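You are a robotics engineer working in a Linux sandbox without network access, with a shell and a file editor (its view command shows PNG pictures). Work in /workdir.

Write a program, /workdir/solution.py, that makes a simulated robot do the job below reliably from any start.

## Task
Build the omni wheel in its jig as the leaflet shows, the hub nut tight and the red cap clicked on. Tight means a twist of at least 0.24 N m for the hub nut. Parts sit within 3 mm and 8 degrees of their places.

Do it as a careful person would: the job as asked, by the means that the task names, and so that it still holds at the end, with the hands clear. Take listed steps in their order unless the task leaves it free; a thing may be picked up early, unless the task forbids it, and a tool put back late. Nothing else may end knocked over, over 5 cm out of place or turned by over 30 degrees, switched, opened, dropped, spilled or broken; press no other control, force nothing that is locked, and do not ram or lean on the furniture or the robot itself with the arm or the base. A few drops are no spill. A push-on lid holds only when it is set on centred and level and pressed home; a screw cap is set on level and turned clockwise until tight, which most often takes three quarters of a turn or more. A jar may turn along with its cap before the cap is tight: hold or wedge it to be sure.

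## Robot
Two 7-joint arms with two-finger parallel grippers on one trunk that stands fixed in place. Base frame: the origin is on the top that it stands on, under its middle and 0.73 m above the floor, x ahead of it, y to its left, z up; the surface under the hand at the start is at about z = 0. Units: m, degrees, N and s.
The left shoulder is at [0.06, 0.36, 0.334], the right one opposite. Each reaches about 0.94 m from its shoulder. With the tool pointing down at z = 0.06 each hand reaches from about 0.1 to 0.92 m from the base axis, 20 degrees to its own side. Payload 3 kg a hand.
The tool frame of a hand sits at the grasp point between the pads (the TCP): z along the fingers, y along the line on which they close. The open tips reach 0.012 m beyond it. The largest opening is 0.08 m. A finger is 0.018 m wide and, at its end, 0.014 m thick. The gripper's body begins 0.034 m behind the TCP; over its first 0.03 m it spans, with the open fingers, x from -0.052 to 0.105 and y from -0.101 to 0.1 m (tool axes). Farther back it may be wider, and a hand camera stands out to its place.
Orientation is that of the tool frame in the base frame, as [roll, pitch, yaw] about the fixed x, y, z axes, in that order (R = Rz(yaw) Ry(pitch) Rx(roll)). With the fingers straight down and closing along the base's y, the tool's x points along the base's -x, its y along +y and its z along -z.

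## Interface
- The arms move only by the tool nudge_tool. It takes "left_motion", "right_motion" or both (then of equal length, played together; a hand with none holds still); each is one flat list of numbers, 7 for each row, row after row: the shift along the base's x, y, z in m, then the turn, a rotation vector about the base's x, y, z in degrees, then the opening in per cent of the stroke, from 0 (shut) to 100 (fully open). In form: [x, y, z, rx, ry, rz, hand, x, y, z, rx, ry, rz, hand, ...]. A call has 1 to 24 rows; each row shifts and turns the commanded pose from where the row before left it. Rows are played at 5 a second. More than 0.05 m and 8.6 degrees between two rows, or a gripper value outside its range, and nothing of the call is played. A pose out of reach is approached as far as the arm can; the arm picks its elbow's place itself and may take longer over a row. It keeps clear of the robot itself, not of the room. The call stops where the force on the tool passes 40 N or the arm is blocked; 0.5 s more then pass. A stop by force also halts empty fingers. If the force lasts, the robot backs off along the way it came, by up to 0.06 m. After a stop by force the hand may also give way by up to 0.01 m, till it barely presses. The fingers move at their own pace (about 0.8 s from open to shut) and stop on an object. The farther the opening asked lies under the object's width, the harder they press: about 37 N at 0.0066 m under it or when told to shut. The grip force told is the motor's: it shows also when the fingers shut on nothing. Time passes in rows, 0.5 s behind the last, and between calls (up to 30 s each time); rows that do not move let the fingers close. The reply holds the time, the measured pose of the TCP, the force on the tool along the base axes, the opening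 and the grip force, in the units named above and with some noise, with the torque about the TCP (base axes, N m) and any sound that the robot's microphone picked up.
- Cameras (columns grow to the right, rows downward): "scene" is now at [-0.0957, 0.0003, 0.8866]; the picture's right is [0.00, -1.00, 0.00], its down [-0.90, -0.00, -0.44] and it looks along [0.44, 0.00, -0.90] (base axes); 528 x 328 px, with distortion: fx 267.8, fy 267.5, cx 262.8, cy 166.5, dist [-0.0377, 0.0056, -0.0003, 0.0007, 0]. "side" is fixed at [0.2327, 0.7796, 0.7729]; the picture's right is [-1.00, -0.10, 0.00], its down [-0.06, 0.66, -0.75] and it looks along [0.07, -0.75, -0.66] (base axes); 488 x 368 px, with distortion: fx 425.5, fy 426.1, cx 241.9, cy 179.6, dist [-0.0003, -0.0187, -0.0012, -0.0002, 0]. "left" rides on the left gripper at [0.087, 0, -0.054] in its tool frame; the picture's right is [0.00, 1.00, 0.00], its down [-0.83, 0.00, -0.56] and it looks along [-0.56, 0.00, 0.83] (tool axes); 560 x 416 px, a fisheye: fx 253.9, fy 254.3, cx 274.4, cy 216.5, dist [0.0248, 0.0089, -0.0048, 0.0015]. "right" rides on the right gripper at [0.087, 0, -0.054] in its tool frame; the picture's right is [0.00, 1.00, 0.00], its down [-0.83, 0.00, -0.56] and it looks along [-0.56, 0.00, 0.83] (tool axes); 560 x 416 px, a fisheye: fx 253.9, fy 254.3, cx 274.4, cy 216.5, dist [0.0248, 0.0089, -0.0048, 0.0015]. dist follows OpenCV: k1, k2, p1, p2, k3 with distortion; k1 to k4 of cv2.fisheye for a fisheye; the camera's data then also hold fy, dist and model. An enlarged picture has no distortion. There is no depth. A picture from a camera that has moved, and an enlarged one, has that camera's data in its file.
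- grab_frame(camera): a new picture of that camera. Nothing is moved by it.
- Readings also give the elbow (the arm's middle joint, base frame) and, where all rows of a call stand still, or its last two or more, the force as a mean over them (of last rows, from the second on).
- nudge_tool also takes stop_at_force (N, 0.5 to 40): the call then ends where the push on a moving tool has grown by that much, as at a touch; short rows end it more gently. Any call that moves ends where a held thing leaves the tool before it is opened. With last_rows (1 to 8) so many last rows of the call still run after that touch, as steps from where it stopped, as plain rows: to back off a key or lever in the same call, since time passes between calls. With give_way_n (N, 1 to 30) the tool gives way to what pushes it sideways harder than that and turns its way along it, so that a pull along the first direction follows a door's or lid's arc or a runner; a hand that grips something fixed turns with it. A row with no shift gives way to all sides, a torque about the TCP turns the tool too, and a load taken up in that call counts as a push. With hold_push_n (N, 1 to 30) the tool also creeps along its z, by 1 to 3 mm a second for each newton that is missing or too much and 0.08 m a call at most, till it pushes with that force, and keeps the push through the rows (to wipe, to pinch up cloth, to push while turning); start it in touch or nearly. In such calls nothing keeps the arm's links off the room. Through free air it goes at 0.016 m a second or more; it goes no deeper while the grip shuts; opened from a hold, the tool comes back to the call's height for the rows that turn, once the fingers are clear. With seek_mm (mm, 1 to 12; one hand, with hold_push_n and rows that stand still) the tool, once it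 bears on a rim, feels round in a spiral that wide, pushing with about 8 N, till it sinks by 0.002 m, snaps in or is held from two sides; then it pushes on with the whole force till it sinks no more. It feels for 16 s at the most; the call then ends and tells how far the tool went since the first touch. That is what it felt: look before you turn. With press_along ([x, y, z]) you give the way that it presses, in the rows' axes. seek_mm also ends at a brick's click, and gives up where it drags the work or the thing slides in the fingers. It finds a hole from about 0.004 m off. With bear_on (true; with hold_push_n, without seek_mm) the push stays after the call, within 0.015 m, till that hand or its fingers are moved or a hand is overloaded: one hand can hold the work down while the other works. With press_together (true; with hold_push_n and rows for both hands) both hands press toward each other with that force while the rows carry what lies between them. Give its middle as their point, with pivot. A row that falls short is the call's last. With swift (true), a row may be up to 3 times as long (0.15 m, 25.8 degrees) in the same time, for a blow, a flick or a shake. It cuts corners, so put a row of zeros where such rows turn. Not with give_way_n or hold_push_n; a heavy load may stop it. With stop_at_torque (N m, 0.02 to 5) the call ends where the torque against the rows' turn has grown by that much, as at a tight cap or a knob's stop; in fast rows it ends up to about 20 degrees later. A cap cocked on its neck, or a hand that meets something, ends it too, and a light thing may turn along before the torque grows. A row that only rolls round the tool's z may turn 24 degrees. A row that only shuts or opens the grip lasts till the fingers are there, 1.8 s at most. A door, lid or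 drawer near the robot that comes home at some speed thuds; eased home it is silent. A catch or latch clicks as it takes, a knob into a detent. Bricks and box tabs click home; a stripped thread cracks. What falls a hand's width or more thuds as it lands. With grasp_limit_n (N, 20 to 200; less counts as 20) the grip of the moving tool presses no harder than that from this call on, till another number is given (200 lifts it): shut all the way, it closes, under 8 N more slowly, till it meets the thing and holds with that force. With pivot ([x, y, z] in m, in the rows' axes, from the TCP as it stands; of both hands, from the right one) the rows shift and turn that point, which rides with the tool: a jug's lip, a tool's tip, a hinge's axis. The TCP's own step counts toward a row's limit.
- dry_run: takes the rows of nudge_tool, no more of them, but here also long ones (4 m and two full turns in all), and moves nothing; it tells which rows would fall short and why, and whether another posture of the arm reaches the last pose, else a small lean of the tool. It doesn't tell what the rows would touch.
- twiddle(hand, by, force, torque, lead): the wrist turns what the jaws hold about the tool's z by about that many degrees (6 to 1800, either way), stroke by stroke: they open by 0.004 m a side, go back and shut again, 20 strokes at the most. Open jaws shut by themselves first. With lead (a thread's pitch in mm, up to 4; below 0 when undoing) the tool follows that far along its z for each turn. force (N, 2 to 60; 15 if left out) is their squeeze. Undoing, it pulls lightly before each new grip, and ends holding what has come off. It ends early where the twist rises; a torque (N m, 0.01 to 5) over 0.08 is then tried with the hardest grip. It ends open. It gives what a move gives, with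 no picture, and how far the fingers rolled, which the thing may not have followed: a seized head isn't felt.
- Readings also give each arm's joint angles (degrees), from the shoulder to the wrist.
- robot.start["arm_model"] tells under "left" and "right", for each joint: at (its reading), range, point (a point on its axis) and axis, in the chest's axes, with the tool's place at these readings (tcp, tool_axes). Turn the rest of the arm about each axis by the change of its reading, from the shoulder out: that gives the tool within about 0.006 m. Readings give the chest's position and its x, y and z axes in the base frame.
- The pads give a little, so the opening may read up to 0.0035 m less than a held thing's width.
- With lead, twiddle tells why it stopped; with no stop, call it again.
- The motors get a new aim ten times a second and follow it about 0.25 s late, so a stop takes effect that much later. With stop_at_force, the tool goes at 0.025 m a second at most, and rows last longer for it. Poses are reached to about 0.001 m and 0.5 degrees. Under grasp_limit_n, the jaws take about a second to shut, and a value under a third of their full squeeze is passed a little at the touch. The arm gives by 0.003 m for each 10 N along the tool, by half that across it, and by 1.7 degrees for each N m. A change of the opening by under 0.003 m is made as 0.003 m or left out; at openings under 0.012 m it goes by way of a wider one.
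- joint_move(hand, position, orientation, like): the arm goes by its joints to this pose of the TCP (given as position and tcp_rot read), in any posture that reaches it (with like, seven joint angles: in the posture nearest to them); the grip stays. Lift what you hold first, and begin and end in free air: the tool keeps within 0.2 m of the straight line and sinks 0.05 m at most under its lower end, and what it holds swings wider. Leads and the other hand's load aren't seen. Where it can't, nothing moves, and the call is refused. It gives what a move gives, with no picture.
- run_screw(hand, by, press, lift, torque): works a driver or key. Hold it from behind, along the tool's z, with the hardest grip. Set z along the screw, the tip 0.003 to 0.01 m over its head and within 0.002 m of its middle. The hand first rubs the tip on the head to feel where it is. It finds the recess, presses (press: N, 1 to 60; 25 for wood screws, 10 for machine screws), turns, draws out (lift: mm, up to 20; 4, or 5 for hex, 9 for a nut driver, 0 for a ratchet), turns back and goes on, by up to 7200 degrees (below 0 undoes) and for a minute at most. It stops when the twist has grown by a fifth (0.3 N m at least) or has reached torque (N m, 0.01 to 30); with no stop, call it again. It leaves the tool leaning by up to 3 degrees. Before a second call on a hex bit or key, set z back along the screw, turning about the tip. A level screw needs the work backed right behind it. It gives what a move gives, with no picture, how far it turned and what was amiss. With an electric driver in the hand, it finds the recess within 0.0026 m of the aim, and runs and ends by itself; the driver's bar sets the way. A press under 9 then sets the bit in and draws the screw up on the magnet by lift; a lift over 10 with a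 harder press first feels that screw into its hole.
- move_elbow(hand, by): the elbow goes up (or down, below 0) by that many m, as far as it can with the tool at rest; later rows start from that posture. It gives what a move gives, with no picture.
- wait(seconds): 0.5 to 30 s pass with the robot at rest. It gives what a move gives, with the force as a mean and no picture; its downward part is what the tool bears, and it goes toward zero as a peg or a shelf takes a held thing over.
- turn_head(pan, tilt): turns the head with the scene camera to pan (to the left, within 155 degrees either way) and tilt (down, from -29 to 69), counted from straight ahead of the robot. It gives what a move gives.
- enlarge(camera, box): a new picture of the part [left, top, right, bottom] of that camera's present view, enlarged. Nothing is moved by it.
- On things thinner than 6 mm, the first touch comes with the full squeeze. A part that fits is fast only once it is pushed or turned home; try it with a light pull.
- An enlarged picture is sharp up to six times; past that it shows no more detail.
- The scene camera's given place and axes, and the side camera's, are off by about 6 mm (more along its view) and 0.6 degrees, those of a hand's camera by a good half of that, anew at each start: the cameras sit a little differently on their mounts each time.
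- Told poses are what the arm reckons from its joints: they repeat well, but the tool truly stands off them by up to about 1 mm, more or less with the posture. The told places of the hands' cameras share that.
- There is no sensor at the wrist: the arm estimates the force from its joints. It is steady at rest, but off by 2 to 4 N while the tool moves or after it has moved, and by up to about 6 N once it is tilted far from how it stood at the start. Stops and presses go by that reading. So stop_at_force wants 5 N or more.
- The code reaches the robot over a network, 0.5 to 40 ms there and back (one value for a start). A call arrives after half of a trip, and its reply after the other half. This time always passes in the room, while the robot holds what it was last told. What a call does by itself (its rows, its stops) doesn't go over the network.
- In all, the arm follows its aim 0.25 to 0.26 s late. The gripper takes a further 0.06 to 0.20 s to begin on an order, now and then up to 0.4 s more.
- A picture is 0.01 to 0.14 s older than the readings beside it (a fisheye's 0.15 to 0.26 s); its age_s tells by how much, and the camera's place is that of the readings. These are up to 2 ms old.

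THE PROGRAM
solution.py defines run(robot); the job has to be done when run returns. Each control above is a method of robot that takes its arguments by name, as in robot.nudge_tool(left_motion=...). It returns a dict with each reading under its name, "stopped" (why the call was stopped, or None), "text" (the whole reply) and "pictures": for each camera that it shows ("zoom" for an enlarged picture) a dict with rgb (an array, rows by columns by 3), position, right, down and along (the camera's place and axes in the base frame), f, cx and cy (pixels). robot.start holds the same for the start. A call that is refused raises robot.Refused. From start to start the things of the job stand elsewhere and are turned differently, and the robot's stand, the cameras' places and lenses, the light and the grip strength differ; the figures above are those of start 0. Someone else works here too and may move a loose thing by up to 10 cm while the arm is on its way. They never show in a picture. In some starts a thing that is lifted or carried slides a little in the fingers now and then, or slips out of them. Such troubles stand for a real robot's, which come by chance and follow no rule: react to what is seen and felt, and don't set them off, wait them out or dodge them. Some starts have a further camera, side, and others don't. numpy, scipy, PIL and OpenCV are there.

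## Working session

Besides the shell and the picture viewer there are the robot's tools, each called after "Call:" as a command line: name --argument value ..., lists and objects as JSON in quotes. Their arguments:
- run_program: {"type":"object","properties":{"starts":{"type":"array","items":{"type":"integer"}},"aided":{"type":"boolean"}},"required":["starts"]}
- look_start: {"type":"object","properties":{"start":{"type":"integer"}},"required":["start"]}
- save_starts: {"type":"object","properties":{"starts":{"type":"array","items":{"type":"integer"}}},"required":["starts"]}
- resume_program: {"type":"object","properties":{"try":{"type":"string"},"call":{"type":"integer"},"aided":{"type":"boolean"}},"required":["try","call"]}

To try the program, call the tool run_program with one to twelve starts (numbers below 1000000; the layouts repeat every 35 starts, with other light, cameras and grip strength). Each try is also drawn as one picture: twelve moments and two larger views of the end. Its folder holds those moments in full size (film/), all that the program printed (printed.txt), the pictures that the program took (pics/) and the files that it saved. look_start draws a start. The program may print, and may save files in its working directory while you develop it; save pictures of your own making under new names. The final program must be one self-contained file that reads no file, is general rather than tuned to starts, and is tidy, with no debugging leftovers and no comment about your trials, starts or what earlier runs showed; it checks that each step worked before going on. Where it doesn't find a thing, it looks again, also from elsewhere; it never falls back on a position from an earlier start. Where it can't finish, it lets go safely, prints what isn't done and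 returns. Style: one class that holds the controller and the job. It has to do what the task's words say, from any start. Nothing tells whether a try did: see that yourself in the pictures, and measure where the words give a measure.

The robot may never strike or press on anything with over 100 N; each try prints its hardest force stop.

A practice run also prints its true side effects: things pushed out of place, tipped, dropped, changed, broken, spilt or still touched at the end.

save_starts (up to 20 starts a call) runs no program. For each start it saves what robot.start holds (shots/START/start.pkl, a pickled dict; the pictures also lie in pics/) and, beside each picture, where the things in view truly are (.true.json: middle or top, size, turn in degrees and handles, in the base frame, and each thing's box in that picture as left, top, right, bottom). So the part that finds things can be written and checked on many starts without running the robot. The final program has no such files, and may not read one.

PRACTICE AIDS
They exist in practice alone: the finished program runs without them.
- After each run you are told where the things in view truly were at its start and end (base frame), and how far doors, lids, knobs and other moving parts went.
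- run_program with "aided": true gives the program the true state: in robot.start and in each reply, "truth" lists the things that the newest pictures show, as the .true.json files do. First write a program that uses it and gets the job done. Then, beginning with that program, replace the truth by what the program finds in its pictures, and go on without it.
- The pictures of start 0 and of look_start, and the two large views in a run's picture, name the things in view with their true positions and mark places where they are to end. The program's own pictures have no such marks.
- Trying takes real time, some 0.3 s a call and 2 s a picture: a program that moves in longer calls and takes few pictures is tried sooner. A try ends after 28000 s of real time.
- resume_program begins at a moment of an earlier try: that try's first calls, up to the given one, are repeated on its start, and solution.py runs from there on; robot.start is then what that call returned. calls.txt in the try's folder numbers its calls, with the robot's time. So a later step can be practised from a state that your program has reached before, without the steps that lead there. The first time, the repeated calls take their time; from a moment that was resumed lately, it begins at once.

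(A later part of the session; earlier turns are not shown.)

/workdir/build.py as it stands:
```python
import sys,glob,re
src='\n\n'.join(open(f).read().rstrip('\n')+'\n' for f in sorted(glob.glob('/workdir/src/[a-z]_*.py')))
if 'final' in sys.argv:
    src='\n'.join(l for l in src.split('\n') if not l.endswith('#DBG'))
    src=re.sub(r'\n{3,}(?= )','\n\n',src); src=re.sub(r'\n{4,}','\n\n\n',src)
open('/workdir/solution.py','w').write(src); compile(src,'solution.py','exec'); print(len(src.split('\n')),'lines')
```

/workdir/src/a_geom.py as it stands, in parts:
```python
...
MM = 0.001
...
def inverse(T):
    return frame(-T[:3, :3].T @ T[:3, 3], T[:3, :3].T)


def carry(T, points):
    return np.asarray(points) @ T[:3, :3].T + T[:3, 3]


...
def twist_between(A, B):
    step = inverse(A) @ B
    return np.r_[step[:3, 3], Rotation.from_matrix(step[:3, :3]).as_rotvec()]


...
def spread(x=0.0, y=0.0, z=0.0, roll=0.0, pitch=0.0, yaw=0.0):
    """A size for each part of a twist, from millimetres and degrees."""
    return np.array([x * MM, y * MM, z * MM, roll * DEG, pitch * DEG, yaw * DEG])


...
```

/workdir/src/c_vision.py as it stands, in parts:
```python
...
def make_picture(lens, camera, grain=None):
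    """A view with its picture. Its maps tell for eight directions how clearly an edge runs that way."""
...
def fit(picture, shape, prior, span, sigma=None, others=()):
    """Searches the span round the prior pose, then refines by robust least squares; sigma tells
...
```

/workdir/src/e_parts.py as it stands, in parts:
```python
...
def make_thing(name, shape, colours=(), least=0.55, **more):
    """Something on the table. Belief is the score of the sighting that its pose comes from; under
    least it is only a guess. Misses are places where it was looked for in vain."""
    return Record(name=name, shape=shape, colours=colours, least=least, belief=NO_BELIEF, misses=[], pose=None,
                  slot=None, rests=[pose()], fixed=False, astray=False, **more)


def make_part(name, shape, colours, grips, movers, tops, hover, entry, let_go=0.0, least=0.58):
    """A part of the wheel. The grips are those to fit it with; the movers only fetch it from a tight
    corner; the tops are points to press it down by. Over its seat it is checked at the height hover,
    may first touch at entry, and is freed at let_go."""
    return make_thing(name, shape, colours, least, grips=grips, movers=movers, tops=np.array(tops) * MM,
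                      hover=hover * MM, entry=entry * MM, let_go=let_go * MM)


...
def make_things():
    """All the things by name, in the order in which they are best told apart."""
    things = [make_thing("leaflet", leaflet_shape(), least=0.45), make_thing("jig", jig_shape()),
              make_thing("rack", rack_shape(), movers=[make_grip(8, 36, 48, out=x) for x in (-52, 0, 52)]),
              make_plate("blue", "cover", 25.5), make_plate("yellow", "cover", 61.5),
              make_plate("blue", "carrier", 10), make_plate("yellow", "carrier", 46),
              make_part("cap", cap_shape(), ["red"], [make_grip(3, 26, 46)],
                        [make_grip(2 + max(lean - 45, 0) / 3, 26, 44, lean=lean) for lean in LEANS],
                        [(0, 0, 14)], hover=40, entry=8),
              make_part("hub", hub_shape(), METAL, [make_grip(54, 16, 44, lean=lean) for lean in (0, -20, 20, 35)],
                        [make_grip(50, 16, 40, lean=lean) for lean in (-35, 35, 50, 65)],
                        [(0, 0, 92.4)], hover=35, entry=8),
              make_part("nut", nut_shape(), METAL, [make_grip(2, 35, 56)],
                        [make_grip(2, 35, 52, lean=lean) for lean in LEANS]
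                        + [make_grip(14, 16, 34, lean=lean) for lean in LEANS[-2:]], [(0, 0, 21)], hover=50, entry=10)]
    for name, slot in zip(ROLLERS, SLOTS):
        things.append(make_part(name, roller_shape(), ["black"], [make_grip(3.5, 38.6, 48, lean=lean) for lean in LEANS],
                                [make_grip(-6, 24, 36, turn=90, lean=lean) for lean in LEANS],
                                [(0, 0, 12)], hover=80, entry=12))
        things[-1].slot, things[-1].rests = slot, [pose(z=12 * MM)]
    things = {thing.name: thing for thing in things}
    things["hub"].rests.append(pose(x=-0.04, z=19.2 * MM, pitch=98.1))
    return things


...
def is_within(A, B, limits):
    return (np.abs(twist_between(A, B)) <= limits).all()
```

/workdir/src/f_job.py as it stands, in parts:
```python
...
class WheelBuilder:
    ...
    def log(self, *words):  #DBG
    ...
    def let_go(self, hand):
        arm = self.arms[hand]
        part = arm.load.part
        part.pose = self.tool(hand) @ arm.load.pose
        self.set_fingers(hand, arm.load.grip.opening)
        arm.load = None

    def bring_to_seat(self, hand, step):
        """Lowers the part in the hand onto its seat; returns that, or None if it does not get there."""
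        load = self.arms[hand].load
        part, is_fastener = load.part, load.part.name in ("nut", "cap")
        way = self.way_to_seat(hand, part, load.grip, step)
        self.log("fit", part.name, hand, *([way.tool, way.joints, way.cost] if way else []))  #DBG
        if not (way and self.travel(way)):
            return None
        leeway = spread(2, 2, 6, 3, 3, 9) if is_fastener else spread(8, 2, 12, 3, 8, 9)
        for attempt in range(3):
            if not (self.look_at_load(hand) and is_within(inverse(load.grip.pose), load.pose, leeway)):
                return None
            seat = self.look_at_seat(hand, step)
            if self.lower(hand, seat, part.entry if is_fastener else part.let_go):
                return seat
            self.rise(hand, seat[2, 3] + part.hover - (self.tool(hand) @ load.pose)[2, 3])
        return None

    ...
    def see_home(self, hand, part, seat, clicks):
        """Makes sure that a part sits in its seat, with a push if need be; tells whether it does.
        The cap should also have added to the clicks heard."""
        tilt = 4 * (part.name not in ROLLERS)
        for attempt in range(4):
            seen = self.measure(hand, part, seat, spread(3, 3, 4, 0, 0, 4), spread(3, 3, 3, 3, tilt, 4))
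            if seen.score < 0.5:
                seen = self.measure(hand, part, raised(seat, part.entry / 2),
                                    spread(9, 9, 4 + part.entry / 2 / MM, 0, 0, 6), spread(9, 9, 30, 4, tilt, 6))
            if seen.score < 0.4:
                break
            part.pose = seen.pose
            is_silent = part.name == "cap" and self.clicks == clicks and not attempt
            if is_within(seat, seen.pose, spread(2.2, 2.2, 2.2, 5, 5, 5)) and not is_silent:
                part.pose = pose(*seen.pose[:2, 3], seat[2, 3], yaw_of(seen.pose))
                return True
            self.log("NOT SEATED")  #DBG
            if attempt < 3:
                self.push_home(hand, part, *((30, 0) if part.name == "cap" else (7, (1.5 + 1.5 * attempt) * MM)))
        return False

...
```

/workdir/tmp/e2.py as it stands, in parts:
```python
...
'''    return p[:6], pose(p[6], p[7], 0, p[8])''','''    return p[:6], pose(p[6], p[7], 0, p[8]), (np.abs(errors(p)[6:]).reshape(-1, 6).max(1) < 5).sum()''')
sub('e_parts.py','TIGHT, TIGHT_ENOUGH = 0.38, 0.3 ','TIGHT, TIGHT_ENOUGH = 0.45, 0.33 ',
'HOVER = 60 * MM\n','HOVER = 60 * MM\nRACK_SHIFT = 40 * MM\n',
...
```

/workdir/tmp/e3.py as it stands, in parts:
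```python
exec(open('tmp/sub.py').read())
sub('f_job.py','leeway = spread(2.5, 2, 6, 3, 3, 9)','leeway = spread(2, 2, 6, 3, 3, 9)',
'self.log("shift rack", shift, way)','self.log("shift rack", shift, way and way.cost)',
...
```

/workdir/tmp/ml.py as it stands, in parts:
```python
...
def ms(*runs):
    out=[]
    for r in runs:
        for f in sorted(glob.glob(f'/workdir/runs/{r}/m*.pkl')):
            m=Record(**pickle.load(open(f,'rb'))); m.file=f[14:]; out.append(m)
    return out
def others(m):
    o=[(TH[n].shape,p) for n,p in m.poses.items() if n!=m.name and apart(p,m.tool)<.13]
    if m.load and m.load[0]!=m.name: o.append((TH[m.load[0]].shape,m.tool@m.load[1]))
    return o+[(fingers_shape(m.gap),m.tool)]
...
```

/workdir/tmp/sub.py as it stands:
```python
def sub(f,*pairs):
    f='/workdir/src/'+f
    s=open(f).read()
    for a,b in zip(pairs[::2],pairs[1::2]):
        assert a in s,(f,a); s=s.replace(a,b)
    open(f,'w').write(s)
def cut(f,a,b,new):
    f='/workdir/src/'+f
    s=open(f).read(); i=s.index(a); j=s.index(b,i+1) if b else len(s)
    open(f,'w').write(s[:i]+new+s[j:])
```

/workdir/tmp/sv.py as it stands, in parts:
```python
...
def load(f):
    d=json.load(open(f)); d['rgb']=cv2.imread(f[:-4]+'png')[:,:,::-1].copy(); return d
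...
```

View /workdir/tmp/a.png

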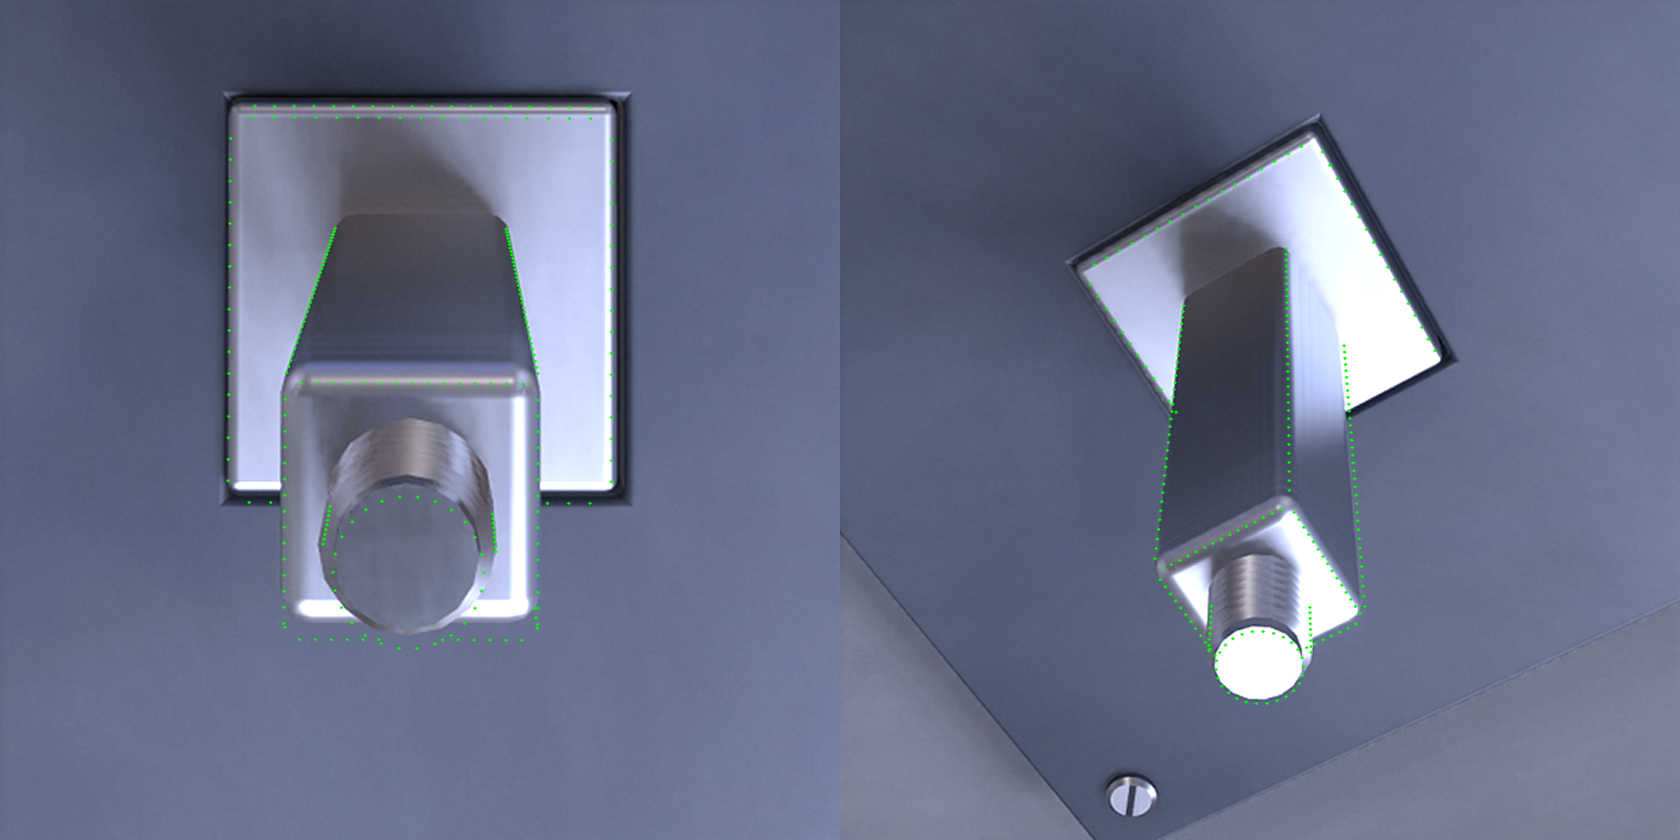

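```bash
cd /workdir && cat > tmp/h4.py <<'EOF'
exec(open('/workdir/tmp/ml.py').read())
import collections
def small(m,K):
    d=np.linalg.norm(carry(m.prior,TH[m.name].shape.middle)-m.camera[:3,3]); s=min(1,K/(m.lens['f']/d*MM))
    L=dict(m.lens)
    if s<1:
        h,w=L['rgb'].shape[:2]; W,H=round(w*s),round(h*s); s=W/w
        L['rgb']=cv2.resize(L['rgb'].astype(np.float32),(W,H),interpolation=cv2.INTER_AREA)
        L['f']*=s; L['cx']=(L['cx']+.5)*s-.5; L['cy']=(L['cy']+.5)*H/h-.5
        if 'fy' in L: L['fy']*=H/h
    return make_picture(L,m.camera),m.lens['f']/d*MM
if __name__=='__main__':
  M=[m for m in ms(sys.argv[1]) if np.allclose(m.span,spread(3,3,4,0,0,4)) and '021_start83' not in m.file]
  R=collections.defaultdict(list)
  for m in M:
    o=others(m); s=TH[m.name].shape; ra=np.r_[np.ones(5),s.period>0]; n=m.name.split()[0] if 'roller' in m.name else m.name.split()[-1]
    if n=='roller' and len(R[n,99])>40: continue
    for K in (99,5,3.5):
        p,k=small(m,K)
        free=max((fit(p,s,m.prior,sh*m.span*ra,m.sigma*ra,o) for sh in (0,.3,1)),key=lambda s:s.score)
        R[n,K].append(np.r_[twist_between(m.prior,free.pose)/spread(*[1]*6),free.score,k])
  for n,r in R.items():
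    r=np.array(r); print(n,len(r),'mean',r.mean(0).round(2),'sd',r.std(0).round(2)[:6],'min',r[:,6].min().round(2))
EOF
OMP_NUM_THREADS=1 timeout 560 python3 tmp/h4.py '02[13]_*'
```

```text
('hub', 99) 26 mean [ 0.16 -0.06 -0.29  0.14 -0.05 -0.55  0.69  5.74] sd [0.94 0.64 1.72 0.11 0.27 1.28] min 0.58
('hub', 5) 26 mean [ 0.1  -0.08 -0.5   0.14 -0.12 -0.57  0.71  5.74] sd [0.99 0.67 1.65 0.13 0.33 1.24] min 0.58
('hub', 3.5) 26 mean [ 0.17 -0.06 -0.64  0.16 -0.11 -0.49  0.75  5.74] sd [0.97 0.61 1.58 0.12 0.52 1.16] min 0.67
('carrier', 99) 44 mean [0.   0.15 0.08 0.02 0.12 0.07 0.87 3.78] sd [0.35 0.31 0.33 0.15 0.16 0.39] min 0.83
('carrier', 5) 44 mean [0.   0.15 0.08 0.02 0.12 0.07 0.87 3.78] sd [0.35 0.31 0.33 0.15 0.16 0.39] min 0.83
('carrier', 3.5) 44 mean [0.   0.15 0.08 0.02 0.11 0.07 0.87 3.78] sd [0.35 0.31 0.33 0.15 0.16 0.39] min 0.83
('roller', 99) 41 mean [ 0.14  0.05 -0.79  0.01 -0.   -0.01  0.73  7.57] sd [0.53 0.54 0.26 0.16 0.   0.55] min 0.57
('roller', 5) 41 mean [ 0.15  0.05 -0.8  -0.01  0.   -0.05  0.75  7.57] sd [0.52 0.55 0.25 0.22 0.   0.53] min 0.62
('roller', 3.5) 41 mean [ 0.12  0.04 -0.76 -0.    0.   -0.04  0.74  7.57] sd [0.54 0.55 0.26 0.34 0.   0.48] min 0.61
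('cover', 99) 46 mean [ 0.03  0.09  0.21 -0.05  0.08 -0.21  0.82  3.95] sd [0.39 0.34 1.07 0.34 0.45 0.88] min 0.75
('cover', 5) 46 mean [ 0.03  0.09  0.21 -0.05  0.08 -0.21  0.82  3.95] sd [0.39 0.34 1.07 0.34 0.45 0.88] min 0.75
('cover', 3.5) 46 mean [ 0.02  0.09  0.21 -0.05  0.06 -0.2   0.82  3.95] sd [0.39 0.34 1.07 0.34 0.45 0.87] min 0.76
('nut', 99) 21 mean [ 0.55  0.06 -0.18  0.    0.01  0.    0.74  9.17] sd [0.54 0.25 0.39 0.24 0.17 0.  ] min 0.6
('nut', 5) 21 mean [ 0.45  0.07 -0.08  0.02  0.1  -0.    0.77  9.17] sd [0.55 0.23 0.38 0.24 0.16 0.  ] min 0.68
('nut', 3.5) 21 mean [ 0.33  0.08  0.06  0.01  0.2  -0.    0.77  9.17] sd [0.55 0.24 0.36 0.25 0.2  0.  ] min 0.68
('cap', 99) 18 mean [-0.05  0.    0.09  0.12 -0.06 -0.    0.68 10.01] sd [0.21 0.17 0.2  0.35 0.35 0.  ] min 0.62
('cap', 5) 18 mean [-1.000e-01  1.000e-02  2.100e-01  2.700e-01 -3.700e-01  0.000e+00
  7.700e-01  1.001e+01] sd [0.23 0.18 0.23 0.51 0.63 0.  ] min 0.73
('cap', 3.5) 18 mean [-1.300e-01  1.000e-02  2.800e-01  8.000e-02 -8.400e-01  0.000e+00
  8.000e-01  1.001e+01] sd [0.22 0.19 0.19 0.78 0.84 0.  ] min 0.78
```

```bash
cd /workdir && cat > tmp/tw.py <<'EOF'
import sys,re,numpy as np
for d in sys.argv[1:]:
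    t=open(d+'/log.txt').read()
    if 'STEP nut' not in t: continue
    g=re.findall(r'gap ([\d.]+) ([\d.]+)',t[t.index('STEP nut'):])
    for m in re.finditer(r'twists (\S+) \[(.*)\]',t):
        v=np.array(m.group(2).split(),float)
        print(d[5:],'grip',g[0] if g else None,'n',len(v),'max',v.max(),'max mean3',np.convolve(v,np.ones(3)/3,'valid').max().round(0),'idle',m.group(1))
EOF
python3 tmp/tw.py runs/02[13]_*; grep -h "twiddle" runs/023_start75/log.txt | cut -c1-150; grep -n "twiddle\|nudge" runs/023_start75/calls.txt | tail -70 | head -12 | cut -c1-260
```

```text
023_start24 grip ('34.90', '41.90') n 12 max 48.0 max mean3 38.0 idle -0.02
023_start34 grip ('34.70', '35.20') n 10 max 46.0 max mean3 39.0 idle 0.05
023_start75 grip ('35.30', '21.30') n 45 max 39.0 max mean3 34.0 idle 0.05
023_start77 grip ('35.10', '32.20') n 11 max 61.0 max mean3 48.0 idle -0.21
023_start79 grip ('35.00', '33.70') n 12 max 47.0 max mean3 38.0 idle -0.12
023_start80 grip ('35.00', '29.50') n 21 max 47.0 max mean3 39.0 idle 0.06
023_start83 grip ('35.10', '20.50') n 45 max 45.0 max mean3 39.0 idle 0.13
023_start86 grip ('34.30', '34.30') n 17 max 49.0 max mean3 42.0 idle -0.14
023_start87 grip ('34.30', '24.70') n 19 max 51.0 max mean3 42.0 idle 0.03
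023_start93 grip ('34.90', '41.30') n 10 max 46.0 max mean3 36.0 idle -0.04
023_start95 grip ('35.20', '32.00') n 17 max 48.0 max mean3 44.0 idle 0.07
023_start97 grip ('34.30', '35.20') n 27 max 58.0 max mean3 47.0 idle -0.01
 628.2    twiddle (329.6 -0.0 110.0 | -178.9 0.1 -45.3) 720.00 5 [0.5 14.3 49.1 145.9 -26.5 27.3 -152.6]
 679.8    twiddle (329.7 0.1 106.6 | -178.9 0.8 -45.9) 720.00 5 [-3.6 16.9 52.6 145 -30.9 29 -150.2]
 739.0    twiddle (329.4 0.4 103.9 | -179.5 -0.1 12.5) 676.00 6 [4.1 14.7 45.4 145.9 -24.9 26.2 -96.3]
491:491 741.0 s nudge_tool
492:492 743.4 s nudge_tool
493:493 745.8 s nudge_tool
494:494 748.1 s nudge_tool
495:495 748.8 s nudge_tool
496:496 749.6 s nudge_tool
497:497 750.3 s nudge_tool
498:498 751.0 s nudge_tool
499:499 751.8 s nudge_tool
500:500 753.4 s nudge_tool
501:501 754.2 s nudge_tool
502:502 754.9 s nudge_tool
```

```bash
cd /workdir && python3 - <<'EOF'
exec(open('tmp/sub.py').read())
sub('e_parts.py',
'''def make_part(name, shape, colours, grips, movers, tops, hover, entry, let_go=0.0, least=0.58):
    """A part of the wheel. The grips are those to fit it with; the movers only fetch it from a tight
    corner; the tops are points to press it down by. Over its seat it is checked at the height hover,
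    may first touch at entry, and is freed at let_go."""
    return make_thing(name, shape, colours, least, grips=grips, movers=movers, tops=np.array(tops) * MM,
                      hover=hover * MM, entry=entry * MM, let_go=let_go * MM)
''','''def make_part(name, shape, colours, grips, movers, tops, hover, entry, let_go=0.0, leeway=2.4, least=0.58):
    """A part of the wheel. The grips are those to fit it with; the movers only fetch it from a tight
    corner; the tops are points to press it down by. Over its seat it is checked at the height hover,
    may first touch at entry, and is freed at let_go; once in, it may seem off by the leeway."""
    return make_thing(name, shape, colours, least, grips=grips, movers=movers, tops=np.array(tops) * MM,
                      hover=hover * MM, entry=entry * MM, let_go=let_go * MM,
                      leeway=spread(leeway, leeway, leeway, 5, 5, 5))
''',
'[(0, 0, 92.4)], hover=35, entry=8)','[(0, 0, 92.4)], hover=35, entry=8, leeway=4.0)')
sub('f_job.py','is_within(seat, seen.pose, spread(2.2, 2.2, 2.2, 5, 5, 5))','is_within(seat, seen.pose, part.leeway)',
'''        leeway = spread(2, 2, 6, 3, 3, 9) if is_fastener else spread(8, 2, 12, 3, 8, 9)''','''        slip = spread(2, 2, 6, 3, 3, 9) if is_fastener else spread(8, 2, 12, 3, 8, 9)''',
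'is_within(inverse(load.grip.pose), load.pose, leeway)','is_within(inverse(load.grip.pose), load.pose, slip)')
EOF
python3 build.py; rm -rf runs/00* runs/01[0-8]_*
```

```text
1672 lines
```

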